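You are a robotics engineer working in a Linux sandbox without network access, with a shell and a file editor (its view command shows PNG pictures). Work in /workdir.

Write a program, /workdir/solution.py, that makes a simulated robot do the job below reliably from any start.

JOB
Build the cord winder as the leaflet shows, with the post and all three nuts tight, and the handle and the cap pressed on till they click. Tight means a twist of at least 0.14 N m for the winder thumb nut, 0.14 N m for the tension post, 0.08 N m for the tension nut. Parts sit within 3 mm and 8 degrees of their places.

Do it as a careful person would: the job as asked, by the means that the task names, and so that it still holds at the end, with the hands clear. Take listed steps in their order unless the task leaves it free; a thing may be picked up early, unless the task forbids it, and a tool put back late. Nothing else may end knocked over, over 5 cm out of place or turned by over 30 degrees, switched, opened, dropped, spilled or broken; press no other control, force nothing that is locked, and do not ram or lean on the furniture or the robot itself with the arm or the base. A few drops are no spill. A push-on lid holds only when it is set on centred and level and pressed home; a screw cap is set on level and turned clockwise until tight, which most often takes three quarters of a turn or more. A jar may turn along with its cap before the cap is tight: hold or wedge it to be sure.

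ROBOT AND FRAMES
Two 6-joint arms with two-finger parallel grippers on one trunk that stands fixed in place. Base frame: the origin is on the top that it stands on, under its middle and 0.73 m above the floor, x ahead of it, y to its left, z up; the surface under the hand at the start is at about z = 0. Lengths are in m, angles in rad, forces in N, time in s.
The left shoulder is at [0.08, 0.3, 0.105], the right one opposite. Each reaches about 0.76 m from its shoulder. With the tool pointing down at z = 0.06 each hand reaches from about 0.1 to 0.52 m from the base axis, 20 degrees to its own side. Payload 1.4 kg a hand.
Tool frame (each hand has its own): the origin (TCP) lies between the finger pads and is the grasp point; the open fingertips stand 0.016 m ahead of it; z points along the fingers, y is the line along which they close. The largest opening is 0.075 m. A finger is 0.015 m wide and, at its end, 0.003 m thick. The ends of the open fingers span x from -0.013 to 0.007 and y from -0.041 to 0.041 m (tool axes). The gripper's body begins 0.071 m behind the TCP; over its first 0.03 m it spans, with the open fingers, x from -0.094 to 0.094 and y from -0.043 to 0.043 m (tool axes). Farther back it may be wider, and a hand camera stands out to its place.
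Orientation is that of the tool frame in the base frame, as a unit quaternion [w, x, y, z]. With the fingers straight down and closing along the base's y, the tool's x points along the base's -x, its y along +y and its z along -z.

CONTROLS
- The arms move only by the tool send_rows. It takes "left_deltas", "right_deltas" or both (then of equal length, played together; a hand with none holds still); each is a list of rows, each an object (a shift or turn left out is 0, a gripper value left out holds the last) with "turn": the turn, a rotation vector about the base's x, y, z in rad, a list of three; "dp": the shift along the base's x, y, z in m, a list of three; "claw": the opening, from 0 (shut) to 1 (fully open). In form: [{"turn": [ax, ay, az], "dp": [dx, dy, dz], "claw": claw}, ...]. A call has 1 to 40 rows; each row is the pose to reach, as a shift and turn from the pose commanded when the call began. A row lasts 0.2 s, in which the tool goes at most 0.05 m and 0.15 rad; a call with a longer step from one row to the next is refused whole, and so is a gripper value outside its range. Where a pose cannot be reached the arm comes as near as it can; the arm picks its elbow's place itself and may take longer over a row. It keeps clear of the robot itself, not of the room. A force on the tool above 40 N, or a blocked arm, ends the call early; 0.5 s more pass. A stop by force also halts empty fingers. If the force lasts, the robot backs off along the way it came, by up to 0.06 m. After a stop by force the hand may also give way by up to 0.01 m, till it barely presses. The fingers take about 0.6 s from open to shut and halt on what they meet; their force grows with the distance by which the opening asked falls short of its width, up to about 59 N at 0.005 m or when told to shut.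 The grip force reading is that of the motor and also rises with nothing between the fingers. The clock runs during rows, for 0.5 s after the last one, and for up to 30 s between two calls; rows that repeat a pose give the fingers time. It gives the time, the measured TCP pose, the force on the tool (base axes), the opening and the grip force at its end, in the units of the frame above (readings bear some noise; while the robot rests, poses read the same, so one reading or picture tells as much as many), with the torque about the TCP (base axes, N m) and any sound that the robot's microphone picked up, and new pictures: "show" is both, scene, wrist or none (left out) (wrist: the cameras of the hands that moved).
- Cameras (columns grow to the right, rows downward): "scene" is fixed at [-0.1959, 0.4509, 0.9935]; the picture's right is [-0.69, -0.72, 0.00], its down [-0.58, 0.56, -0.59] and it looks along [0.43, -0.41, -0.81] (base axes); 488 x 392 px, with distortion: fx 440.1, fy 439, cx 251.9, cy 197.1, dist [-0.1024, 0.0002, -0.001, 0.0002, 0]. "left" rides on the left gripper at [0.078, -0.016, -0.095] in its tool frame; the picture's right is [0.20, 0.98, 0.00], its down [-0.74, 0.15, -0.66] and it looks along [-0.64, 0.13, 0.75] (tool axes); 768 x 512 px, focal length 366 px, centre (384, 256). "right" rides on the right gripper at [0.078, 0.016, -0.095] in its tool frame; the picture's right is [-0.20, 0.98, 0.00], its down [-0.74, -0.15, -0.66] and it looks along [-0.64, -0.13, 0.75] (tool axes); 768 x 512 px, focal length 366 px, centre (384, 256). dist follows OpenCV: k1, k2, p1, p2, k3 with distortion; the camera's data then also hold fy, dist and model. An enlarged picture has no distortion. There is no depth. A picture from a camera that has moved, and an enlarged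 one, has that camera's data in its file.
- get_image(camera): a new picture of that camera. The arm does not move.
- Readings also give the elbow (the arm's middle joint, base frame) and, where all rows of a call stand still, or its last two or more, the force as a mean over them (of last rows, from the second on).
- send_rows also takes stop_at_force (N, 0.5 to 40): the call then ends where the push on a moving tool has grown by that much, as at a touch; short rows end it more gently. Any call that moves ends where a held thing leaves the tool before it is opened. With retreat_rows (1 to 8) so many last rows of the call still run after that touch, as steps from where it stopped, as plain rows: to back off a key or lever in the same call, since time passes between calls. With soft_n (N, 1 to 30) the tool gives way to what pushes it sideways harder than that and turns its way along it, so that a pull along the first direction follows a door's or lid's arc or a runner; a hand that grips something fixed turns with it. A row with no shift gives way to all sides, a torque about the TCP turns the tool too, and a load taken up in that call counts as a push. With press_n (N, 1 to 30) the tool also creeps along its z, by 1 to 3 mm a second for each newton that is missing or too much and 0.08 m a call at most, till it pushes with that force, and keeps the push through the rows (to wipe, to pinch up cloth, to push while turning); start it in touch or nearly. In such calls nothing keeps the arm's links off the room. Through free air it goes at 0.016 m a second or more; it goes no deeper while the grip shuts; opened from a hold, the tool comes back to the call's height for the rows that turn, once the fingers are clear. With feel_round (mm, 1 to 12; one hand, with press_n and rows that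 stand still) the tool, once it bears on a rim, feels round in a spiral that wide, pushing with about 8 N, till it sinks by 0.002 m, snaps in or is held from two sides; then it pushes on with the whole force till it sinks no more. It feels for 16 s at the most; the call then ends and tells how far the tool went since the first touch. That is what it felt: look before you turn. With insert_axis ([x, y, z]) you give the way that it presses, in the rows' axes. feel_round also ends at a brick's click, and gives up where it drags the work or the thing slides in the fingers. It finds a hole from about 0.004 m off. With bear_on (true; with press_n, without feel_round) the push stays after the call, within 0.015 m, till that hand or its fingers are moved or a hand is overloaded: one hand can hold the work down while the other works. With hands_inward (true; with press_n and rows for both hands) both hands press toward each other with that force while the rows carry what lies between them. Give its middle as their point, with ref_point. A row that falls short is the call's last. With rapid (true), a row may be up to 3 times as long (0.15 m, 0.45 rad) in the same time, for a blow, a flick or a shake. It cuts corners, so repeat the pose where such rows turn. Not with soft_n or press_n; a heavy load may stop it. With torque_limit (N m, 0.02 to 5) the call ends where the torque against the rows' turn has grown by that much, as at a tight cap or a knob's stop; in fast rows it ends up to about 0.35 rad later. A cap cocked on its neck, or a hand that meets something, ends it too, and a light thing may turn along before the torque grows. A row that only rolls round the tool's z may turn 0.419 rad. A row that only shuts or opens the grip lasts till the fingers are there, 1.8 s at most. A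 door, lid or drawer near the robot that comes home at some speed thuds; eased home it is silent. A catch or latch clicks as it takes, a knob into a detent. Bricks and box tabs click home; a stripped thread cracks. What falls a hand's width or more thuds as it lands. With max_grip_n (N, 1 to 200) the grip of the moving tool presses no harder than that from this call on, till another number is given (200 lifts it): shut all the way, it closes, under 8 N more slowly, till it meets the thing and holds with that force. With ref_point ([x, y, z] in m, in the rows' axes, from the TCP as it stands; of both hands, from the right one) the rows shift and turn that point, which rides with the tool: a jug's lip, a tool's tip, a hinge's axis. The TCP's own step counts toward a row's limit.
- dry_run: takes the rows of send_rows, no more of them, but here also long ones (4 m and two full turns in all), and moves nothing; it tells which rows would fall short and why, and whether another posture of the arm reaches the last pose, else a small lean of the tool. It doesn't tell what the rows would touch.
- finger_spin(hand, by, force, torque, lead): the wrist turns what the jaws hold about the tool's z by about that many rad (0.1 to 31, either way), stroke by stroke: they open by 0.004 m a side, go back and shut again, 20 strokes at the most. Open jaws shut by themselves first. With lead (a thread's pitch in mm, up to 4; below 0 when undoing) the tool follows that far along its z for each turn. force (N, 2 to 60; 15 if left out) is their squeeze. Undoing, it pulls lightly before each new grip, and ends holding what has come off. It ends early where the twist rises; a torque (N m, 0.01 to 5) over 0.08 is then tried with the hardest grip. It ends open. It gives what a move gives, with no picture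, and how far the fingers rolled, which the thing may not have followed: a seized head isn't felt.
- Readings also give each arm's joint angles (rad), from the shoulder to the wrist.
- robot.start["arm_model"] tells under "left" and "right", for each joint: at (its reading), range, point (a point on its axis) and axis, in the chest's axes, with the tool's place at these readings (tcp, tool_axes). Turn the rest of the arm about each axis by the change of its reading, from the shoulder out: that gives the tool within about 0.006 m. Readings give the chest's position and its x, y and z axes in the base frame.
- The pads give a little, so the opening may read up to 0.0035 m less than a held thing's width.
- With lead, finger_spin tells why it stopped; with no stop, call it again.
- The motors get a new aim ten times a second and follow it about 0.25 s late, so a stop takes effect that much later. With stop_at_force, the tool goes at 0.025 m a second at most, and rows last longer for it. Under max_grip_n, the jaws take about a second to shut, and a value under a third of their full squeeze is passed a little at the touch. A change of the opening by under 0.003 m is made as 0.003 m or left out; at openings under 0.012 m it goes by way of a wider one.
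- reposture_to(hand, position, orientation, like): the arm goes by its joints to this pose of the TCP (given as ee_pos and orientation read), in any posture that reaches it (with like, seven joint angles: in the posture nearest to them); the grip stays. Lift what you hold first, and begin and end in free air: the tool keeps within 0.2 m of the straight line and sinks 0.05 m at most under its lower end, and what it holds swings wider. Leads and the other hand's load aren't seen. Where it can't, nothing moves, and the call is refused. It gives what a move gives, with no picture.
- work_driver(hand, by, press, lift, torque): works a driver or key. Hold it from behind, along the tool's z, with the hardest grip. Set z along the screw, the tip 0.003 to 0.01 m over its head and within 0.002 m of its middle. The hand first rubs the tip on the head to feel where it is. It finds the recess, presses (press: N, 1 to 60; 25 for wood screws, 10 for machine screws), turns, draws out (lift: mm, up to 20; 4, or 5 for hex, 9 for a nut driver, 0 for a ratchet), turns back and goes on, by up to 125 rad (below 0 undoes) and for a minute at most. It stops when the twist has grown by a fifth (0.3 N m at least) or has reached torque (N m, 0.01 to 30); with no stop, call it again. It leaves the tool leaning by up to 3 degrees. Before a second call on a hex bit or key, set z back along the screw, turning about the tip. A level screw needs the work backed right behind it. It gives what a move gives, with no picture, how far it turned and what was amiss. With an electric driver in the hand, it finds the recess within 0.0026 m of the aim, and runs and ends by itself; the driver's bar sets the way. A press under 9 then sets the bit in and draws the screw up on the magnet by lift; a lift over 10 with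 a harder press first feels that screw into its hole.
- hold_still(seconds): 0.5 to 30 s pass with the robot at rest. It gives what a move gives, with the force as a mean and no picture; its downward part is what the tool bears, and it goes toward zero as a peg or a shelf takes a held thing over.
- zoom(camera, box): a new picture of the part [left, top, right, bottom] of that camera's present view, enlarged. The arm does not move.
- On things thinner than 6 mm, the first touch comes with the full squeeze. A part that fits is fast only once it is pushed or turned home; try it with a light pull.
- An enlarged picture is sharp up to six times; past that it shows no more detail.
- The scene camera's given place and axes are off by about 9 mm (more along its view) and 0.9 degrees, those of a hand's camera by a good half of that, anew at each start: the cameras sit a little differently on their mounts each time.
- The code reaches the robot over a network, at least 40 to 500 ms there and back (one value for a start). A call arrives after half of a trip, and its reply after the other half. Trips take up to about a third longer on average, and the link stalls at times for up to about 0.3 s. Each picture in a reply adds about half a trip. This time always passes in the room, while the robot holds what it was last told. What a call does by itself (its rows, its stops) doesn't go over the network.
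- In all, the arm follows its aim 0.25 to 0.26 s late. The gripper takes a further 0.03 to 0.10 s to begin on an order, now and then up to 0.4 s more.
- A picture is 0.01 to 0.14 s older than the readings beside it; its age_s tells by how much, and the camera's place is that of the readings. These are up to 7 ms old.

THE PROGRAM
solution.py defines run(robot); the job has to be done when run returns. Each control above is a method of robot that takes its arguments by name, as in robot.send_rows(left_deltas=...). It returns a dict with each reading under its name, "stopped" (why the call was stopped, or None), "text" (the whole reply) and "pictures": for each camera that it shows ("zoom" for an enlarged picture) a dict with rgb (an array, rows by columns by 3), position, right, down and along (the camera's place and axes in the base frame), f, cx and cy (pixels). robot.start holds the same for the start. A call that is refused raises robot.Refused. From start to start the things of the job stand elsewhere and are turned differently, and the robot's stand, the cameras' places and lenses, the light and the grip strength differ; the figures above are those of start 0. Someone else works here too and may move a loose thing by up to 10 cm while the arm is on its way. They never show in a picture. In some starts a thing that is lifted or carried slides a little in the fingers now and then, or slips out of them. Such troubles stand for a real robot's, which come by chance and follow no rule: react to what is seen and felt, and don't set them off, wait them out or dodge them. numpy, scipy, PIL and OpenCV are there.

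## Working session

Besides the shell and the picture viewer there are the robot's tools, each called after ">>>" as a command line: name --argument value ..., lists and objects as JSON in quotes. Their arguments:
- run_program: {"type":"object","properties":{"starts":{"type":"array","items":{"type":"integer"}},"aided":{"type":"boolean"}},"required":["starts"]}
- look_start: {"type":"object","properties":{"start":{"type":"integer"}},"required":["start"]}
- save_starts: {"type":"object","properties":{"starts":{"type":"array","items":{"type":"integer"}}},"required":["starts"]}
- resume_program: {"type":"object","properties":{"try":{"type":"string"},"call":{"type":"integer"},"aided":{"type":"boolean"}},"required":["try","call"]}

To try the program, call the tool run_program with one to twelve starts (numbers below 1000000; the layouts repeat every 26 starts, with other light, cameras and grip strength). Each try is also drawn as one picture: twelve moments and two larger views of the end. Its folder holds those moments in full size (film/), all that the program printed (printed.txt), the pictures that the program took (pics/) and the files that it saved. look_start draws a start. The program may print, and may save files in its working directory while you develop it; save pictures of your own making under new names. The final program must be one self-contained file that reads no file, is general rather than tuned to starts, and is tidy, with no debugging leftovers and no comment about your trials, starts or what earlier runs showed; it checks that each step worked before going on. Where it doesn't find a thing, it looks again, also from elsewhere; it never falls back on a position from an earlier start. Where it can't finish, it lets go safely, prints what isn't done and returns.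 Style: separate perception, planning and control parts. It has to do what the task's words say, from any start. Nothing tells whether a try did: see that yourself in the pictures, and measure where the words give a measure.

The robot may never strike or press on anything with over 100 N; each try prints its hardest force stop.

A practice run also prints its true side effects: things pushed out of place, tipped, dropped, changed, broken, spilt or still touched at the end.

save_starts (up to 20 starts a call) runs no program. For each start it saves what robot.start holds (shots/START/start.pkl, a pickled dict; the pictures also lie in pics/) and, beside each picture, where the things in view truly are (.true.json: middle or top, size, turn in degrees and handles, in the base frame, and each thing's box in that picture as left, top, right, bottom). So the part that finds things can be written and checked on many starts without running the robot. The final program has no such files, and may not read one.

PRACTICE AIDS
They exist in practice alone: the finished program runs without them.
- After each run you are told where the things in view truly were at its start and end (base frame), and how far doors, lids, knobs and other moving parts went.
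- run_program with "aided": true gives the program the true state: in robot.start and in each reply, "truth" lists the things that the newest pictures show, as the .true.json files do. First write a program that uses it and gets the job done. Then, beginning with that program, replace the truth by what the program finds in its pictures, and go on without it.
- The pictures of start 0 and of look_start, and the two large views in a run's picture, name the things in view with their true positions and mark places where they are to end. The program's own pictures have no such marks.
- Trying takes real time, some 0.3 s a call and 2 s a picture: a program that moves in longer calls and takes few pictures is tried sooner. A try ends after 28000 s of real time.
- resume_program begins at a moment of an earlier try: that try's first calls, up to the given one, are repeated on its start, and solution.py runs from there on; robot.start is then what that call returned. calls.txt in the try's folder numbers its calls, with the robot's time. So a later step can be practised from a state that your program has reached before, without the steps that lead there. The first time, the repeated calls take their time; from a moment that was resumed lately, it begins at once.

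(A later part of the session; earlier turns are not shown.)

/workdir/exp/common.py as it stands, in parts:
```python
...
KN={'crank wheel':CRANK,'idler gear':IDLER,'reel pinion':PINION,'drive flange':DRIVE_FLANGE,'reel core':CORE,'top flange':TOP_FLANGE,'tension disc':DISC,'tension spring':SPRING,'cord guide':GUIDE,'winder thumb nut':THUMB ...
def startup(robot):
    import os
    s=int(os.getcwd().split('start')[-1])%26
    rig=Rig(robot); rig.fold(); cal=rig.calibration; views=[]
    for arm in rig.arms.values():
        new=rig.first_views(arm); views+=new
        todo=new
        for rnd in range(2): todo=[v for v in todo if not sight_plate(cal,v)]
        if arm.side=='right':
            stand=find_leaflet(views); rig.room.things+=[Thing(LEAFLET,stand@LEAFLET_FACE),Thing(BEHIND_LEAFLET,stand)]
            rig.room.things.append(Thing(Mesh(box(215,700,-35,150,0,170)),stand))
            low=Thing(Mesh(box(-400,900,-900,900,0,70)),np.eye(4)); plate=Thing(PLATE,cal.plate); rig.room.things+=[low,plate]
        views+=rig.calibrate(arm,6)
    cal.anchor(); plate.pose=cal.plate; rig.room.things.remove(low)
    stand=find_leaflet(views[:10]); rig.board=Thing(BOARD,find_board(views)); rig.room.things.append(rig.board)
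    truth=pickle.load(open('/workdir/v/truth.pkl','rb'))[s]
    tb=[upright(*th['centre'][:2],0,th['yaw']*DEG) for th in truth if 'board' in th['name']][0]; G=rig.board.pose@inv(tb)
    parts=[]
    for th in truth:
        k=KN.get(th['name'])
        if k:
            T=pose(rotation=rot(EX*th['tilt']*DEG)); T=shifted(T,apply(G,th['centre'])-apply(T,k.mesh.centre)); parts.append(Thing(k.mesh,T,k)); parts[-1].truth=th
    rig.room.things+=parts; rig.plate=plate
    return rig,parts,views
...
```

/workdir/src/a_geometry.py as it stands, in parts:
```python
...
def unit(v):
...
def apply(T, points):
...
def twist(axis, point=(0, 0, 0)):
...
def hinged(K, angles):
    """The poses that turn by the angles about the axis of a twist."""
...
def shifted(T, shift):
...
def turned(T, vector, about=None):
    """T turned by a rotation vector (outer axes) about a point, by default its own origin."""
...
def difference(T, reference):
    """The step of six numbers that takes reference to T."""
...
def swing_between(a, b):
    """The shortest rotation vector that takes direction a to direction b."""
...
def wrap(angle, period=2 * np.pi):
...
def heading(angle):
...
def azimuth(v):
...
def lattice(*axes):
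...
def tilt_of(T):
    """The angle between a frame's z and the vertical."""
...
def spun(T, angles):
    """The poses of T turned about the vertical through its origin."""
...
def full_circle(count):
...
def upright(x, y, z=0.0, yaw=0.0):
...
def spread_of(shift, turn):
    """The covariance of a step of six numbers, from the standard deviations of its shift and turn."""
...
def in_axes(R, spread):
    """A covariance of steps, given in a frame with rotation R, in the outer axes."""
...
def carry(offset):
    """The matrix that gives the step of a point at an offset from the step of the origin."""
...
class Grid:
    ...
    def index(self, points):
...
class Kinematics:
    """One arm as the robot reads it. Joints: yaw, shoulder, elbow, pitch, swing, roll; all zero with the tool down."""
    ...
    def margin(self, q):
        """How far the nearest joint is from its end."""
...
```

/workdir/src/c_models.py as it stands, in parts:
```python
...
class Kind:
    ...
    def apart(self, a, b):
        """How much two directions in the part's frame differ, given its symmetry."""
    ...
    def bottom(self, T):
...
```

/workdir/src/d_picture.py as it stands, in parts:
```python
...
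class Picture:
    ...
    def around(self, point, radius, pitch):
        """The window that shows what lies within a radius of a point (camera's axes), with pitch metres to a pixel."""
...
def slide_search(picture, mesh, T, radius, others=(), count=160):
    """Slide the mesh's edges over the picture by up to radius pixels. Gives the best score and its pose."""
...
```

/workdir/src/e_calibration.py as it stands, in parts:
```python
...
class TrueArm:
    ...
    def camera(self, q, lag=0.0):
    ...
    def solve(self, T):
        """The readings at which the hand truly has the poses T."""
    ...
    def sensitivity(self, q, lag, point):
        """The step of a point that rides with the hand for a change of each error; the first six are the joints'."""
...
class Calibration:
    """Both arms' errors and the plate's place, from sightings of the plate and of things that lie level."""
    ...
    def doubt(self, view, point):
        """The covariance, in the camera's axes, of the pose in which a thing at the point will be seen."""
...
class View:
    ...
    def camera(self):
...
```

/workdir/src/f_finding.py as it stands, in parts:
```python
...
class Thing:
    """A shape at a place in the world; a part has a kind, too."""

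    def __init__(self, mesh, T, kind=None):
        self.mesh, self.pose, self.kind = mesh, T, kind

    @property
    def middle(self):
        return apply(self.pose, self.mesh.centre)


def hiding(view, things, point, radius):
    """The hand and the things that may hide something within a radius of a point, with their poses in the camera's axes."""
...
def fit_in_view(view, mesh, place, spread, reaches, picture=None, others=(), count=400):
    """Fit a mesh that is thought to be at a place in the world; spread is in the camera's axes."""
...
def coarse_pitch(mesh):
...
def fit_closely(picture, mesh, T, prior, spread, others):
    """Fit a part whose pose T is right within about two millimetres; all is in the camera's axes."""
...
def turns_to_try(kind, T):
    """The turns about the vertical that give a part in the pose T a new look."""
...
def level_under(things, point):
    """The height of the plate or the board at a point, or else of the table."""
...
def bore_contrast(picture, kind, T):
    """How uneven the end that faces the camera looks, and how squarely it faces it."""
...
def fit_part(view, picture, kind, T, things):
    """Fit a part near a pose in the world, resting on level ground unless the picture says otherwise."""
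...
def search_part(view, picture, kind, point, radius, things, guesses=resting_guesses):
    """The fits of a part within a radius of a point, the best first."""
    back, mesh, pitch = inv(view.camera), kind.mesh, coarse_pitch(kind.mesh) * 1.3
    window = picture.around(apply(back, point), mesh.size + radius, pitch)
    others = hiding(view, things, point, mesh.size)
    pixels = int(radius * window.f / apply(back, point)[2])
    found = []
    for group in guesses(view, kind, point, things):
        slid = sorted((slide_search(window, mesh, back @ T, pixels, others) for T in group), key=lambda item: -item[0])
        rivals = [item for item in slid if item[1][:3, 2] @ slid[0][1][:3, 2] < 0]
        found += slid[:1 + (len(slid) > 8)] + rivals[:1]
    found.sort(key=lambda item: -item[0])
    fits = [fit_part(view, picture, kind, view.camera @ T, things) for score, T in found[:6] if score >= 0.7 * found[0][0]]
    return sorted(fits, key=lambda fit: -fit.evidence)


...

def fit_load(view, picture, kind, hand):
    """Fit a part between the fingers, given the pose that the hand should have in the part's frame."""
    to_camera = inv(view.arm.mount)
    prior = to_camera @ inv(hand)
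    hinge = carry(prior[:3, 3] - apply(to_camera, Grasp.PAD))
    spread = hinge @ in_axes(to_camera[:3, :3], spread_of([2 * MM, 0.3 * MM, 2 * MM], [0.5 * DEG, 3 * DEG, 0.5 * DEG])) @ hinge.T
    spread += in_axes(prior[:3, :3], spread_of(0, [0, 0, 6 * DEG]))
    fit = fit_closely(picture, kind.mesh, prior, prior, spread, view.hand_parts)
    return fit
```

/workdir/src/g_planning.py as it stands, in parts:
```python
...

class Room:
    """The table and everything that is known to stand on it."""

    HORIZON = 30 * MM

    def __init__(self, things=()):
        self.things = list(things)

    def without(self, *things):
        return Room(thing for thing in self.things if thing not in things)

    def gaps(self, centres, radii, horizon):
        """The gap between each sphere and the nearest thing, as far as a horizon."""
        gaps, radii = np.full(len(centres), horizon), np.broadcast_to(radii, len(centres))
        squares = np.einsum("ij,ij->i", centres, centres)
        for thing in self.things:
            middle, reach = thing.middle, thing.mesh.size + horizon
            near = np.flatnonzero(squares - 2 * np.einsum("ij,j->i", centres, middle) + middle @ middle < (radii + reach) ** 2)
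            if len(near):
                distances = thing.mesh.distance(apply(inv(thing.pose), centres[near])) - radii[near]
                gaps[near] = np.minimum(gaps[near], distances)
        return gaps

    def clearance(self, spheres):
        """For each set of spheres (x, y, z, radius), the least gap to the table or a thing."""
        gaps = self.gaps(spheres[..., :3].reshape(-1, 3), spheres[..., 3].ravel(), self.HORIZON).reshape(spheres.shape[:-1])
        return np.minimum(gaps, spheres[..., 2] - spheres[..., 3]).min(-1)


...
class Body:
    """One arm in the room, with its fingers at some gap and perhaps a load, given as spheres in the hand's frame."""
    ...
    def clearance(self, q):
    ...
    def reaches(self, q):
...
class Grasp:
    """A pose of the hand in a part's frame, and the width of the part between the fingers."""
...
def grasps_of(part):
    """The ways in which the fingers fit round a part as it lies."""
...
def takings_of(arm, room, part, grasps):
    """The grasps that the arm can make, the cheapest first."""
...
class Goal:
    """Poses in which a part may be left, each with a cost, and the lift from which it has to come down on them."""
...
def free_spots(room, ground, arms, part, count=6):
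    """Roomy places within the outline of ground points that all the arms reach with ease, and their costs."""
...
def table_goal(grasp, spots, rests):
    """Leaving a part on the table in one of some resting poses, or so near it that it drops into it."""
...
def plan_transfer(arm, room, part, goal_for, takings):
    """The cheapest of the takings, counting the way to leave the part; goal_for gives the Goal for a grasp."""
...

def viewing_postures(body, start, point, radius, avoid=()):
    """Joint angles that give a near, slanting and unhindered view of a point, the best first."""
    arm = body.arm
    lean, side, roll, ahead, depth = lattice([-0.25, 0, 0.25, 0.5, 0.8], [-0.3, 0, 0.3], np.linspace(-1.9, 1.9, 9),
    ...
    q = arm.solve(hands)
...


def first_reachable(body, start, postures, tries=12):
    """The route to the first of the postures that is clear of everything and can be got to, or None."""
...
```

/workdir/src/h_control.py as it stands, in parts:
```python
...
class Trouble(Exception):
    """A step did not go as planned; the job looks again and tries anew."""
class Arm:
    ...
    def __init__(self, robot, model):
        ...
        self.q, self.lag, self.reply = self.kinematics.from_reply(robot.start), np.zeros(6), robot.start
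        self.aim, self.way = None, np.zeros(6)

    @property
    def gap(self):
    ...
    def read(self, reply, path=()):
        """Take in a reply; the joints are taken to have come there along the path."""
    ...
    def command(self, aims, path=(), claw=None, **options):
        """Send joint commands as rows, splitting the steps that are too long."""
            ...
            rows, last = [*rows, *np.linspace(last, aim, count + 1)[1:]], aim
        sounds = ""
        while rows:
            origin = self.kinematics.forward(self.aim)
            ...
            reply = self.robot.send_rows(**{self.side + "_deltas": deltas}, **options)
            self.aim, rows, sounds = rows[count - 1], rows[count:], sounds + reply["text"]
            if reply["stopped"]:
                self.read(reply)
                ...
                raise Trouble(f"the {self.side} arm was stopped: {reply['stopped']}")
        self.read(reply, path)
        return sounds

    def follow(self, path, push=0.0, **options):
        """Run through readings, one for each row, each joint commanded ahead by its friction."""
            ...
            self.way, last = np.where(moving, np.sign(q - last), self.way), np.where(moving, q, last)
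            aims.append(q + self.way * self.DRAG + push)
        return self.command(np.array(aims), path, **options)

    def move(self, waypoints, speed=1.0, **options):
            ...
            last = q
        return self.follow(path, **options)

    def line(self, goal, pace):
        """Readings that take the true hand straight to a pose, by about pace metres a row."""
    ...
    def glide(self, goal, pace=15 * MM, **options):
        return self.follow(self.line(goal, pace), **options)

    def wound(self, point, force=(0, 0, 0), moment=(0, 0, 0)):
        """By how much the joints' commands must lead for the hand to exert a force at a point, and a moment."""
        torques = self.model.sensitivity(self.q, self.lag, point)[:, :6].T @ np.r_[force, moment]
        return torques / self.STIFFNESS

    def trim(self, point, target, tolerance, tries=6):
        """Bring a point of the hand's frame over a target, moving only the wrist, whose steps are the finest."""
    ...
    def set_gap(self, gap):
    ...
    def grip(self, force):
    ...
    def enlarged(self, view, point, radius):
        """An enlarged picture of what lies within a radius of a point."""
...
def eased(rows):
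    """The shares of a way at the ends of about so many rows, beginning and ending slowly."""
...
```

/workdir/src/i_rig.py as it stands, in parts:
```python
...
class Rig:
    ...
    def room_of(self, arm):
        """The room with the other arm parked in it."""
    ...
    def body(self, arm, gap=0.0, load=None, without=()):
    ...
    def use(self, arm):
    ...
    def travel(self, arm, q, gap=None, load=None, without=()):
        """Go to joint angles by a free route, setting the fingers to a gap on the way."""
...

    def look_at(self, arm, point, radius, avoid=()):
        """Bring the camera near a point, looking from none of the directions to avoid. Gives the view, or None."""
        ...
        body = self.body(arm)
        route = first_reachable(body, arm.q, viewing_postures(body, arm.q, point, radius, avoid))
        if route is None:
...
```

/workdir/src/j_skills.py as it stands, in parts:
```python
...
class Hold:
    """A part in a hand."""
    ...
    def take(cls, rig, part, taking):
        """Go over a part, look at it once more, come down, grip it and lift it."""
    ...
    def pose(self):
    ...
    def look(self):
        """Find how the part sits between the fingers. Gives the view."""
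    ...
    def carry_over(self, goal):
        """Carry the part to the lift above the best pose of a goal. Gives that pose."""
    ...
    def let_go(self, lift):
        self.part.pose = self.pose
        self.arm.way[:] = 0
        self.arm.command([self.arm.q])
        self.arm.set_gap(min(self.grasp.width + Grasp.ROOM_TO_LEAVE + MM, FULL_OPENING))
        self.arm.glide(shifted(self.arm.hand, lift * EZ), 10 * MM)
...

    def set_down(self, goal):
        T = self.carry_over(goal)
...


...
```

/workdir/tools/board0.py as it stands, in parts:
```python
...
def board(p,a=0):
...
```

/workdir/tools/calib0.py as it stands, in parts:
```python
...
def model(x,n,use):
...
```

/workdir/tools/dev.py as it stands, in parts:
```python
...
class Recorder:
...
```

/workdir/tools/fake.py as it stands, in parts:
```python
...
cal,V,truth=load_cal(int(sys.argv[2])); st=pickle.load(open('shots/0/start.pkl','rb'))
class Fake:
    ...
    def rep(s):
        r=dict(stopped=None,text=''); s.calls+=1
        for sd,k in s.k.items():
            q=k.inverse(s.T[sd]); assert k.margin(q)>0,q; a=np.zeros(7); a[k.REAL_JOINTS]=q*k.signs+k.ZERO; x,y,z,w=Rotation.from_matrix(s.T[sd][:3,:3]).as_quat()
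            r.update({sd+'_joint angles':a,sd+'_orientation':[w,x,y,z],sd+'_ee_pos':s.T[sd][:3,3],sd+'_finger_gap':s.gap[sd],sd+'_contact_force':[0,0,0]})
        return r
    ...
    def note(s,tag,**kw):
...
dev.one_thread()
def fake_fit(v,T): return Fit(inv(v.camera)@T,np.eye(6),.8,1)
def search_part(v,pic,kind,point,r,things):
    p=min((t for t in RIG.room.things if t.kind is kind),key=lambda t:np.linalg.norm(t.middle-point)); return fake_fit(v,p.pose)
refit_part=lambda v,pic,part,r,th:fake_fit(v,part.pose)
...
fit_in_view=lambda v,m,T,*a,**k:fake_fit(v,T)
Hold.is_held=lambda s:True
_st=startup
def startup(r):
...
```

```bash
cd /workdir && python3 - <<'E'
s=open('src/f_finding.py').read()
s=s.replace('''    fits = [fit_part(view, picture, kind, view.camera @ T, things) for score, T in found[:6] if score >= 0.7 * found[0][0]]
''','''    fits = [fit_part(view, picture, kind, view.camera @ T, things) for score, T in found[:6] if score >= 0.6 * found[0][0]]
    for fit in fits if kind.blind else ():
        contrast, facing = bore_contrast(picture, kind, fit.pose)
        if abs(facing) > 0.2 and (contrast > 0.06) != (facing < 0):
            fit.evidence -= 0.6 * abs(fit.evidence)
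''')
a=s.index('def fit_load')
s=s[:a]+'''def fit_seated(view, picture, kind, seat, things, play=1.0):
    """Fit a part that should be on the axis of its seat, at about its height and turned in any way."""
    back = inv(view.camera)
    others = hiding(view, things, apply(seat, kind.mesh.centre), kind.mesh.size)
    spread = in_axes(back[:3, :3], spread_of([1.2 * MM, 1.2 * MM, 4 * MM], [play * DEG, play * DEG, 6 * DEG]))
    turns = np.array([0, -6, 6, -12, 12]) * DEG if kind.sides else turns_to_try(kind, seat)
    guesses = [back @ shifted(T, rise * MM * EZ) for T in spun(seat, turns) for rise in (0, 4, 9)]
    window = picture.around(apply(back @ seat, kind.mesh.centre), kind.mesh.size + 14 * MM, coarse_pitch(kind.mesh) * 1.3)
    slid = sorted(((*slide_search(window, kind.mesh, T, 4, others), T) for T in guesses), key=lambda item: -item[0])
    return max((fit_closely(picture, kind.mesh, T, prior, spread, others) for _, T, prior in slid[:2]), key=lambda fit: fit.support)


def fit_load(view, picture, kind, hand):
    """Fit a part between the fingers, given the pose that the hand should have in the part's frame."""
    to_camera = inv(view.arm.mount)

    def fit_near(prior, shift, turn):
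        hinge = carry(prior[:3, 3] - apply(to_camera, Grasp.PAD))
        spread = hinge @ in_axes(to_camera[:3, :3], spread_of([shift, 0.3 * MM, shift], [0.5 * DEG, turn, 0.5 * DEG])) @ hinge.T
        spread += in_axes(prior[:3, :3], spread_of(0, [0, 0, 6 * DEG]))
        return fit_closely(picture, kind.mesh, prior, prior, spread, view.hand_parts)

    fit = fit_near(to_camera @ inv(hand), 1.2 * MM, 2 * DEG)
    window = picture.around(apply(fit.pose, kind.mesh.centre), kind.mesh.size + 14 * MM, coarse_pitch(kind.mesh) * 1.3)
    slips = [to_camera @ shifted(turned(inv(hand), turn * DEG * EY, Grasp.PAD), [x * MM, 0, z * MM])
             for turn, x, z in lattice([-24, -16, -8, 0, 8, 16, 24], [-4, 0, 4], [0, 4])]
    score, T = max((slide_search(window, kind.mesh, T, 4, view.hand_parts, 100) for T in slips), key=lambda item: item[0])
    slipped = fit_near(T, 3 * MM, 5 * DEG)
    return slipped if slipped.support > fit.support + 0.08 else fit
'''
open('src/f_finding.py','w').write(s)

s=open('src/g_planning.py').read()
a=s.index('def viewing_postures'); b=s.index('def first_reachable')
s=s[:a]+'''def viewing_postures(body, start, point, radius, avoid=(), axis=None):
    """Joint angles that give a near, slanting and unhindered view of a point, the best first.

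    avoid: directions not to look from. axis: a level direction along which to look, if it can be done."""
    arm = body.arm
    lean, side, roll, distances = lattice([-0.5, -0.25, 0, 0.25, 0.5, 0.8], [-0.6, -0.3, 0, 0.3, 0.6], np.linspace(-1.9, 1.9, 9),
                                          [0.19, 0.23, 0.28, 0.35]).T
    hands = upright(*point, azimuth(point - arm.kinematics.origin)) @ hinged(twist(EY), -lean) @ hinged(twist(EX), side)
    hands = hands @ hinged(twist(EZ), roll) @ pose(rotation=Kinematics.TOOL[:3, :3])
    targets = apply(arm.mount, CLEAR_SIGHT * distances[:, None])
    hands[:, :3, 3] -= np.einsum("nij,nj->ni", hands[:, :3, :3], targets)
    q = arm.solve(hands)
    able = body.reaches(q) & (hands[:, 2, 3] > 0.08)
    q, distances, directions = q[able], distances[able], unit((hands[able] @ arm.mount)[:, :3, 3] - point)
    costs = (np.arccos(directions[:, 2]) / (38 * DEG) - 1) ** 2 * 3 + 8 * np.abs(distances - 4.2 * radius)
    costs += np.linalg.norm((q - start) * Body.LEVERS, axis=1)
    for direction in avoid:
        costs += 4 * np.maximum(directions @ direction - 0.5, 0)
    if axis is not None:
        costs += 8 * np.maximum(0.55 - np.abs(directions @ axis), 0)
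    lines = point + directions[:, None] * np.linspace(radius + 12 * MM, 0.17, 12)[:, None]
    gaps = body.room.gaps(lines.reshape(-1, 3), 0.0, Room.HORIZON).reshape(-1, 12).min(1)
    return q[np.argsort(costs + 3 * np.maximum(1 - gaps / min(radius, 15 * MM), 0))]


def screwing_arcs(body, hand, axis, needed):
    """The unbroken ranges of turns about a vertical axis through which the hand can go, each as lowest and highest."""
    turns = np.arange(-6.3, 6.3, 0.05)
    q = body.arm.solve(hinged(twist(EZ, axis), turns) @ hand)
    free = body.arm.kinematics.margin(q) > 0.08
    free[free] = body.clearance(q[free]) > needed
    return [(turns[span][0], turns[span][-1]) for span, in ndimage.find_objects(ndimage.label(free)[0])]


'''+s[b:]
s=s.replace('''class Room:
    """The table and''','''CLEAR_SIGHT = unit([0, -0.38, 1])  # in a hand camera's axes: midway between the fingertips and the picture's edge


class Room:
    """The table and''')
open('src/g_planning.py','w').write(s)

s=open('src/h_control.py').read()
s=s.replace('''        self.aim, self.way = None, np.zeros(6)

''','''        self.aim, self.way, self.heard = None, np.zeros(6), ""

''',1)
s=s.replace('''    @property
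    def hand(self):''','''    @property
    def force(self):
        return np.array(self.reply[self.side + "_contact_force"])

    @property
    def hand(self):''')
s=s.replace('''        sounds = ""
        while rows:''','''        while rows:''').replace('''            self.aim, rows, sounds = rows[count - 1], rows[count:], sounds + reply["text"]
''','''            self.aim, rows = rows[count - 1], rows[count:]
            self.heard += str(reply.get("heard", ""))
''').replace('''        self.read(reply, path)
        return sounds
''','''        self.read(reply, path)
''')
s=s.replace("return self.command(np.array(aims), path, **options)","self.command(np.array(aims), path, **options)").replace("return self.follow(path, **options)","self.follow(path, **options)").replace("return self.follow(self.line(goal, pace), **options)","self.follow(self.line(goal, pace), **options)")
s=s.replace('''    def wound(self, point, force=(0, 0, 0), moment=(0, 0, 0)):
        """By how much the joints' commands must lead for the hand to exert a force at a point, and a moment."""
        torques = self.model.sensitivity(self.q, self.lag, point)[:, :6].T @ np.r_[force, moment]
        return torques / self.STIFFNESS
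''','''    def wound(self, q, point, wrench):
        """By how much the joints' commands must lead for the hand to exert a force at a point, and a moment."""
        return self.model.sensitivity(q, self.lag, point)[:, :6].T @ wrench / self.STIFFNESS

    def exert(self, point, force=(0, 0, 0), moment=(0, 0, 0)):
        lead = self.wound(self.q, point, np.r_[force, moment])
        self.command([self.q + lead + np.clip(lead, -self.DRAG, self.DRAG)] * 2)

    def relax(self):
        self.way = np.zeros(6)
        self.command([self.q])

    def circle(self, hand, axis, start, end, force=0.0, **options):
        """Turn the hand's pose about a vertical axis from one angle to another, pressing down with a force."""
        turns = start + (end - start) * eased(abs(end - start) / 0.135)
        path = self.model.solve(hinged(twist(EZ, axis), turns) @ hand)
        push = np.array([self.wound(q, axis, np.r_[0, 0, -force, 0, 0, 0]) for q in path])
        self.follow(path, push, **options)
''')
s=s.replace("aims.append(q + self.way * self.DRAG + push)","aims.append(q + self.way * self.DRAG)").replace("self.command(np.array(aims), path, **options)","self.command(np.array(aims) + push, path, **options)")
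open('src/h_control.py','w').write(s)

s=open('src/i_rig.py').read()
s=s.replace("def look_at(self, arm, point, radius, avoid=()):","def look_at(self, arm, point, radius, avoid=(), axis=None):").replace("viewing_postures(body, arm.q, point, radius, avoid))","viewing_postures(body, arm.q, point, radius, avoid, axis))")
s+='''
    def nearest_arm(self, point):
        return min(self.arms.values(), key=lambda arm: np.linalg.norm((arm.kinematics.origin - point)[:2]))

    def misplacement(self, view, load=()):
        """The motion that takes things on the plate from where they are to where this view shows them."""
        plate, back = self.calibration.plate, inv(view.camera)
        near = [thing for thing in (*self.room.things, *load) if thing.kind and np.linalg.norm(thing.middle - plate[:3, 3]) < 0.22]
        fit = fit_in_view(view, PLATE, plate, 9 * self.calibration.doubt(view, plate[:3, 3]), (7, 5, 3, 2, 2),
                          others=[(thing.mesh, back @ thing.pose) for thing in near], count=1000)
        if fit.support < 0.4:
            return np.eye(4)
        self.calibration.add(view, fit)
        return view.camera @ fit.pose @ inv(plate)
'''
open('src/i_rig.py','w').write(s)

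s=open('src/j_skills.py').read()
s=s.replace('''        self.arm.way[:] = 0
        self.arm.command([self.arm.q])
''','''        self.arm.relax()
''')
s=s.replace('''    def set_down(self, goal):''','''    def lead_through(self, seat, gate, tooth=0.0):
        """Lower the part past a height over its seat at which it may catch. Gives the seat as turned, or None."""
        arm, random = self.arm, np.random.default_rng(round(self.arm.reply["clock"]))
        foot = apply(inv(self.grasp.hand), self.kind.height * EZ * (seat[2, 2] < 0))
        for attempt in range(12 if tooth else 6):
            aim = turned(seat, tooth * (attempt + 1) // 2 * (-1) ** attempt * DEG * EZ)
            if attempt > 1 and not tooth:
                aim = shifted(aim, heading(random.uniform(0, 2 * np.pi)) * 0.35 * MM * attempt)
            target = apply(aim @ self.grasp.hand, foot)
            self.glide(shifted(aim, (gate + 3 * MM) * EZ), 8 * MM)
            if not tooth:
                arm.trim(foot, target, 0.5 * MM, 4)
            e0 = apply(arm.hand, foot) - target  #DEV
            self.glide(shifted(aim, (gate - 7 * MM) * EZ), 2.5 * MM)
            DEV.gate(self, gate, attempt, e0, apply(arm.hand, foot) - target)  #DEV
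            if (apply(arm.hand, foot) - target)[2] < gate - 2.8 * MM:
                return aim
        return None

    def press_home(self):
        """Press down ever harder till the part clicks. Tells whether it did."""
        arm = self.arm
        arm.grip(200)
        for force in (8, 15, 22, 28, 34, 40, 45):
            arm.exert(self.pose[:3, 3], -force * EZ)
            DEV.say('press', force, arm.force, self.pose[2, 3] * 1e3, arm.heard)  #DEV
            if "snap" in arm.heard or "click" in arm.heard:
                return True
            if arm.force[2] > 32:
                break
        return False

    def set_down(self, goal):''')
s=s.replace("turned(seat, tooth * (attempt + 1) // 2 * (-1) ** attempt * DEG * EZ)","turned(seat, tooth * ((attempt + 1) // 2) * (-1) ** attempt * EZ)")
open('src/j_skills.py','w').write(s)
E
cat > src/k_job.py <<'E'


# ======================================================================================
# The job
# ======================================================================================

class Step:
    """One part of the leaflet and its place on the plate, or on the crank wheel where x is None (lengths in mm).

    gates: the heights over its place at which it has to find a way in.
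    tooth: the turn in degrees by which to feel for teeth or flats at the last gate.
    twist: the torque in N m that makes it tight. snaps: it is pressed on till it clicks."""

    def __init__(self, name, kind, x, z, gates, tooth=0, twist=0.0, snaps=False, flipped=False):
        self.name, self.kind, self.on_crank, self.twist, self.snaps = name, kind, x is None, twist, snaps
        self.place = pose(np.array([PIN_X if x is None else x, 0, z]) * MM) @ (kind.flip if flipped else np.eye(4))
        self.gates, self.tooth = np.array(gates) * MM, tooth * DEG


STEPS = [Step("reel pinion", PINION, REEL_X, 16, [80.4, 71.5]),
         Step("idler gear", IDLER, IDLER_X, 16, [26.4, 19.5, 9.4], tooth=4),
         Step("crank wheel", CRANK, CRANK_X, 16, [48, 39.5, 9.4], tooth=3),
         Step("crank handle", HANDLE, None, 38.5, [23.5], snaps=True),
         Step("idler cap", CAP, IDLER_X, 36.5, [5.9], snaps=True),
         Step("thumb nut on the crank wheel", THUMB_NUT, CRANK_X, 55, [9], twist=0.14),
         Step("drive flange", DRIVE_FLANGE, REEL_X, 29.2, [67.2, 56.8, 5.8], tooth=12),
         Step("reel core", CORE, REEL_X, 34.2, [62.2, 6.7]),
         Step("top flange", TOP_FLANGE, REEL_X, 71.2, [25.2, 14.8, 7]),
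         Step("thumb nut on the reel", THUMB_NUT, REEL_X, 87, [9.4], twist=0.14),
         Step("tension post", POST, POST_X, 5.9, [8.1], twist=0.14),
         Step("lower tension disc", DISC, POST_X, 46, [26.2]),
         Step("upper tension disc", DISC, POST_X, 50.7, [25.2], flipped=True),
         Step("tension spring", SPRING, POST_X, 51.7, [24.2]),
         Step("cord guide", GUIDE, SLOT_X, 2, [12]),
         Step("tension nut", TENSION_NUT, POST_X, 66, [9.9], twist=0.08)]


class Job:
    """Builds the winder step by step."""

    GOOD_PLAN = 9.0

    def __init__(self, rig):
        self.rig, self.room, self.built, self.random = rig, rig.room, {}, np.random.default_rng(3)

    @property
    def loose(self):
        return [thing for thing in self.room.things if thing.kind and thing not in self.built.values()]

    def seat_of(self, step):
        base = next(part.pose for part in self.built.values() if part.kind is CRANK) if step.on_crank else self.rig.calibration.plate
        return base @ step.place

    def goal_of(self, step):
        kind = step.kind
        turns = np.pi + np.arange(-75, 76, 7.5) * DEG if kind is CRANK else np.array([0, np.pi]) if kind is GUIDE else full_circle(24)
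        costs = 3 * np.abs(turns - np.pi) * (kind is CRANK)
        steepest = np.pi if kind in (POST, HANDLE) else 10 * DEG if step.twist or step.snaps else 42 * DEG
        return Goal(spun(self.seat_of(step), turns), costs, step.gates[0] + 9 * MM, steepest)

    def best_transfer(self, part, goal_for, takings):
        plans = [plan_transfer(arm.model, self.rig.room_of(arm), part, functools.partial(goal_for, arm), takings[arm.side])
                 for arm in self.rig.arms.values()]
        return min(plans, key=lambda plan: plan[0])

    def takings(self, part):
        grasps = grasps_of(part)
        return {side: takings_of(arm.model, self.rig.room_of(arm), part, grasps) for side, arm in self.rig.arms.items()}

    def set_aside(self, part, takings, rests, towards):
        """Move a part to a roomy place that the arm nearest to a point reaches, in the first of the rests that can be had."""
        ground = np.vstack([apply(thing.pose, thing.mesh.vertices) for thing in self.room.things
                            if thing.kind or thing.mesh in (PLATE, BOARD, SHOULDER)])
        spots = {arm: free_spots(self.room.without(part), ground, {arm.model, self.rig.nearest_arm(towards).model}, part)
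                 for arm in self.rig.arms.values()}
        for rest in rests:
            def goal_for(arm, grasp):
                return table_goal(grasp, spots[arm], [rest])
            cost, taking = self.best_transfer(part, goal_for, takings)
            if taking:
                DEV.say(' aside', part.kind.name, taking.arm.side, 'cost %.1f lean %.0f to tilt %.0f' % (cost, taking.grasp.lean / DEG, tilt_of(rest) / DEG))  #DEV
                hold = Hold.take(self.rig, part, taking)
                hold.set_down(goal_for(hold.arm, hold.grasp))
                return True
        return False

    def fetch(self, step):
        """Take the step's part so that it can be put in its place, first turning it or moving it nearer if need be."""
        goal, kind = self.goal_of(step), step.kind
        for _ in range(6):
            part = self.find(step)
            takings = self.takings(part)
            cost, taking = self.best_transfer(part, lambda arm, grasp: goal, takings)
            DEV.say(' plan %.1f' % cost, taking and (taking.arm.side, round(taking.grasp.lean / DEG)))  #DEV
            if cost < self.GOOD_PLAN:
                return Hold.take(self.rig, part, taking), goal
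            now = min(kind.rests, key=lambda rest: kind.apart(-part.pose[2, :3], -rest[2, :3]))
            better = [rest for rest in sorted(kind.rests, key=tilt_of) if tilt_of(rest) < tilt_of(now) - 0.1 and kind is not POST]
            if not self.set_aside(part, takings, [*better, now], goal.poses[0, :3, 3]):
                raise Trouble(f"the {kind.name} cannot be taken as it lies")
        raise Trouble(f"the {kind.name} cannot be brought the right way up")

    def sight_seat(self, step, hold, seat):
        """Where the seat is for the hand as it stands, from a picture that also shows how it holds its part."""
        view = hold.look()
        load = Thing(hold.part.mesh, hold.pose, hold.kind)
        shift = self.rig.misplacement(view, [load])
        if not step.on_crank:
            return shift @ seat
        crank = next(part for part in self.built.values() if part.kind is CRANK)
        picture = hold.arm.enlarged(view, crank.middle, crank.mesh.size + 10 * MM)
        fit = fit_seated(view, picture, CRANK, shift @ crank.pose, [*self.room.without(crank).things, load])
        DEV.say('  crank', fit.support, fit.visible, difference(view.camera @ fit.pose, shift @ crank.pose) * DEV.U6)  #DEV
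        if fit.support < 0.35:
            return shift @ seat
        return pose(apply(view.camera @ fit.pose, step.place[:3, 3]), seat[:3, :3])

    def put_on(self, step):
        hold, goal = self.fetch(step)
        planned = hold.carry_over(goal)
        hold.arm.heard = ""
        for _ in range(3):
            seat = self.sight_seat(step, hold, planned)
            DEV.hover(hold, seat, planned)  #DEV
            seat = hold.lead_through(seat, step.gates[0])
            if seat is not None:
                break
            hold.glide(shifted(planned, goal.lift * EZ))
        for gate in step.gates[1:]:
            if seat is not None:
                seat = hold.lead_through(seat, gate, step.tooth * (gate == step.gates[-1]))
        if seat is None:
            raise Trouble(f"the {step.name} does not go on")
        if step.gates[-1] > 9 * MM and not step.twist:
            hold.glide(shifted(seat, (5 if step.snaps else -3) * MM * EZ), 5 * MM)
        return hold, seat
E
cat > exp/e8.py <<'E'
import os
class DEV:
    U6=np.array([1e3]*3+[1/DEG]*3); robot=None
    def say(*a): print(*[np.round(x,2) if isinstance(x,(float,np.ndarray)) else x for x in a],flush=True)
    def true(arm,kind,near):
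        c=[th for th in arm.reply.get('truth',[]) if KN.get(th['name']) is kind]
        return min(c,key=lambda th:np.linalg.norm(th['centre']-near)) if c else None
    def tz(hold):
        m=apply(hold.pose,hold.kind.mesh.centre); th=DEV.true(hold.arm,hold.kind,m)
        return '' if th is None else 'true mid z %.0f est %.1f tilt %d yaw %d'%(th['centre'][2]*1e3,m[2]*1e3,th['tilt'],th['yaw'])
    def gate(hold,gate,k,e0,e1): DEV.say('  gate %.1f try %d'%(gate*1e3,k),(e0*1e3).round(1),(e1*1e3).round(1),hold.arm.force,DEV.tz(hold))
    def hover(hold,seat,planned): DEV.say('  hover lean %.0f gap %.1f'%(hold.grasp.lean/DEG,hold.arm.gap*1e3),(difference(seat,planned)*DEV.U6).round(1),DEV.tz(hold))
def find(self,step):
    rig=self.rig; want=step.place[2,2]
    part=min([p for p in self.loose if p.kind is step.kind],key=lambda p:-p.pose[2,2]*want)
    inspect(rig,part); return part
Job.find=find
def inspect(rig,part):
    avoid=[]
    for i in range(3):
        arm=rig.working if rig.working and np.linalg.norm((part.middle-rig.working.kinematics.origin)[:2])<.45 else rig.nearest_arm(part.middle)
        lying=abs(part.pose[2,2])<.5
        v=rig.look_at(arm,part.middle,part.mesh.size,avoid,part.pose[:3,2] if lying and part.kind.blind else None)
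        th=DEV.true(arm,part.kind,part.middle)
        if th and np.linalg.norm(apply(rig.G,th['centre'])-part.middle)>.012 and np.linalg.norm(apply(rig.G,th['centre'])-part.middle)<.11 and part.kind is not DISC:
            print('  (moved)'); part.pose=shifted(part.pose,apply(rig.G,th['centre'])-part.middle)
        pic=arm.enlarged(v,part.middle,part.mesh.size+.016)
        f=search_part(v,pic,part.kind,part.middle,.016,rig.room.without(part).things)[0]
        DEV.robot.note('part',name=part.kind.name,id=id(part),truth=th or part.truth,side=arm.side,q=v.q,lag=v.lag,gap=v.gap,camera=v.camera,fit=f.pose,support=f.support)
        if f.support>.35: part.pose=v.camera@f.pose
        if part.kind.reversible and part.pose[2,2]<-.5: part.pose=part.pose@part.kind.flip
        print(' inspect',part.kind.name,'sup %.2f tilt %.1f z %.1f'%(f.support,tilt_of(part.pose)/DEG,part.kind.bottom(part.pose)*1e3))
        if f.support>.35 and not(part.kind.blind and abs(bore_contrast(pic,part.kind,f.pose)[1])<.3): return
        avoid.append(unit(v.camera[:3,3]-part.middle))
def regrasp(job,step,part,seat):
    rig=job.rig; part.pose=shifted(seat,(step.gates[0]-4*MM)*EZ*(step.twist>0)+4*MM*EZ*step.snaps)
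    best=[]
    for arm in rig.arms.values():
        T=[t for t in takings_of(arm.model,rig.room_of(arm),part,[g for g in grasps_of(part) if g.lean<.02]) ]
        best+=T[:1]
    t=min(best,key=lambda t:t.cost); arm=rig.arms[t.arm.side]; rig.use(arm); H=part.pose@t.grasp.hand
    rig.travel(arm,arm.model.solve(shifted(H,.035*EZ)),t.gap); arm.glide(H,7*MM); arm.grip(20); rig.room.things.remove(part)
    return Hold(rig,arm,part,t.grasp)
def mz(arm): return np.array(arm.reply[arm.side+'_moment'])
def screw(job,step,hold,seat,mode):
    rig,arm=job.rig,hold.arm; axis=seat[:3,3]; kind=step.kind
    H=arm.hand; H=turned(H,swing_between(H[:3,2],-EZ)); H[:3,3]=axis+(kind.waists[0,1]+(2*MM if kind is not POST else 4*MM)+.016)*EZ
    gap=hold.grasp.width+7*MM
    arcs=screwing_arcs(rig.body(arm,gap),H,axis,1*MM); lo,hi=min(arcs,key=lambda a:max(a[0],-a[1])); DEV.say(' arcs',np.array(arcs),mode)
    H0=arm.hand; H0=turned(H0,swing_between(H0[:3,2],-EZ)); H0[:2,3]=axis[:2]
    if mode=='spin':
        for k in range(4):
            r=DEV.robot.finger_spin(hand=arm.side,by=31,force=15,torque=step.twist*1.5,lead=1); arm.read(r); arm.aim=None
            DEV.say('  spin',{k:v for k,v in r.items() if not k.startswith(('left','right','chest','text','truth','pic'))},(arm.hand[:3,3]-H[:3,3])*1e3,DEV.tz(hold))
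            arm.set_gap(gap); arm.glide(pose(H[:3,3],turned(arm.hand,swing_between(arm.hand[:3,2],-EZ))[:3,:3]))
        return
    arm.grip(10); arm.circle(H0,axis,0,hi,2.5); DEV.say('  back',DEV.tz(hold),arm.force,mz(arm)); last=None; same=0
    for k in range(22):
        arm.circle(H0 if k==0 else H,axis,hi,lo,2.5 if k<2 else 1); th=DEV.true(arm,kind,axis)
        DEV.say('  stroke',k,DEV.tz(hold),arm.force,mz(arm),((arm.aim-arm.q)*1e3).round(0),'gap %.1f'%(arm.gap*1e3),arm.heard)
        same=same+1 if th and last is not None and abs(wrap((th['yaw']-last)*DEG))<.3 else 0; last=th and th['yaw']
        if same: break
        arm.relax(); arm.set_gap(gap); arm.circle(H,axis,lo,hi); arm.grip(10)
    arm.relax(); arm.set_gap(gap); arm.circle(H,axis,lo,(lo+hi)/2); arm.grip(200)
    for M in (.05,.1,.15,.2,.25,.3)+((.4,.5,.65,.8,1,1.3) if mode=='strip' else ()):
        a0=azimuth(arm.hand[:3,0])
        for j in range(2): arm.exert(axis,moment=-M*EZ)
        DEV.say('  twist',M,'turned %.1f'%(wrap(azimuth(arm.hand[:3,0])-a0)/DEG),DEV.tz(hold),arm.force,mz(arm),arm.heard)
def do(job,step,mode):
    rig=job.rig; print(step.name,flush=True)
    hold,seat=job.put_on(step); part=hold.part; DEV.say('  on',DEV.tz(hold),hold.arm.force,hold.arm.heard)
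    if (step.twist or step.snaps) and hold.grasp.lean>12*DEG:
        hold.let_go(.035); DEV.say('  released',DEV.tz(hold)); hold=regrasp(job,step,part,seat); DEV.say('  regrasped',DEV.tz(hold))
    if step.snaps: hold.press_home(); DEV.say('  pressed',DEV.tz(hold))
    if step.twist: screw(job,step,hold,seat,mode)
    arm=hold.arm; hold.let_go(max(.03,step.gates[0]-.012)); part.pose=seat; job.built[step]=part
    v=rig.look(arm); sh=rig.misplacement(v); S=sh@(job.seat_of(step)@upright(0,0,0,0) if not step.kind.sides else seat); pic=arm.enlarged(v,part.middle,part.mesh.size+.012)
    f=fit_seated(v,pic,step.kind,S,rig.room.without(part).things); th=DEV.true(arm,step.kind,part.middle)
    DEV.say('  after sup %.2f vis %.2f'%(f.support,f.visible),(difference(v.camera@f.pose,S)*DEV.U6).round(1),th and (th['foot_top_z'],th['tilt']))
    DEV.robot.note('after',name=step.kind.name,truth=th,side=arm.side,q=v.q,lag=v.lag,gap=v.gap,camera=v.camera,fit=f.pose,S=S)
    part.pose=upright(*job.seat_of(step)[:3,3],azimuth((v.camera@f.pose)[:3,0])) if step.place[2,2]>0 else job.seat_of(step)
def leaflet(rig,stand):
    F=stand@LEAFLET_FACE
    arm=rig.nearest_arm(apply(F,[.05,.05,0])); v=rig.look_at(arm,apply(F,[.05,.06,0])*[.8,.9,1],.06,[heading(azimuth(stand[:3,1]))])
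    for x,y in[(-170,35),(-50,35),(50,35),(160,35),(-170,105),(-50,105),(50,105),(160,105)]: arm.enlarged(v,apply(F,[x*MM,y*MM,0]),.045)
def run(robot):
    DEV.robot=robot=dev.Recorder(robot); np.set_printoptions(suppress=True,linewidth=200); n=int(os.getcwd().split('start')[-1])
    rig,parts,views=startup(robot); cal=rig.calibration; del views; job=Job(rig)
    robot.note('cal',state=cal.state,cov=cal.covariance,mounts={s:a.mount for s,a in cal.arms.items()},board=rig.board.pose)
    todo,mode=PLAN[n]
    try:
        if mode=='leaflet': leaflet(rig,rig.stand)
        for p in parts:
            if level_under([rig.plate],p.middle)>0: inspect(rig,p); job.set_aside(p,job.takings(p),[min(p.kind.rests,key=lambda r:p.kind.apart(-p.pose[2,:3],-r[2,:3]))],cal.plate[:3,3])
        for i in todo: do(job,STEPS[i],mode)
    except Exception: traceback.print_exc(limit=-3)
    print('cpu',time.process_time())
A=list(range(10)); B=list(range(10,16))
PLAN={0:(A,'leaflet'),2:(B,'own'),3:(B,'spin'),4:([5,9]+B,'strip'),7:(A,'own'),9:(A,'spin'),10:(B,'own'),11:([0,6,7,8,9]+B,'own')}
E
python3 - <<'E'
s=open('/workdir/exp/common.py').read()
s=s.replace("rig.room.things+=parts; rig.plate=plate","rig.room.things+=parts; rig.plate=plate; rig.G=G; rig.stand=stand")
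s=s.replace("T=pose(rotation=rot(EX*th['tilt']*DEG));","T=pose(rotation=rot(EX*(180-th['tilt'] if k is DISC else th['tilt'])*DEG));")
open('/workdir/exp/common.py','w').write(s)
s=open('/workdir/tools/fake.py').read()
s=s.replace("np.eye(6),.8,1)","np.eye(6),.8,1,1)").replace("return fake_fit(v,p.pose)","return [fake_fit(v,p.pose)]").replace("r=dict(stopped=None,text='')","r=dict(stopped=None,text='',clock=1)").replace("sd+'_contact_force':[0,0,0]","sd+'_contact_force':[0,0,0],sd+'_moment':[0,0,0]")
s=s.replace("Hold.is_held=","fit_seated=lambda v,pic,k,S,th,play=1:fake_fit(v,S); bore_contrast=lambda *a:(0,1); Calibration.add=lambda *a:None\nif len(sys.argv)>4: PLAN[int(sys.argv[2])]=(eval(sys.argv[4]),'own')\nHold.is_held=")
open('/workdir/tools/fake.py','w').write(s)
E
python3 tools/fake.py exp/e8.py 0 0 'range(16)' 2>&1 | grep -v -e 'gate' -e stroke -e twist -e press -e inspect -e after -e hover -e ' on ' | head -80
```

```text
Traceback (most recent call last):
  File "/workdir/tools/fake.py", line 3, in <module>
    cal,V,truth=load_cal(int(sys.argv[2])); st=pickle.load(open('shots/0/start.pkl','rb'))
                ~~~~~~~~^^^^^^^^^^^^^^^^^^
  File "<string>", line 19, in load_cal
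TypeError: Fit.__init__() missing 1 required positional argument: 'length'
```

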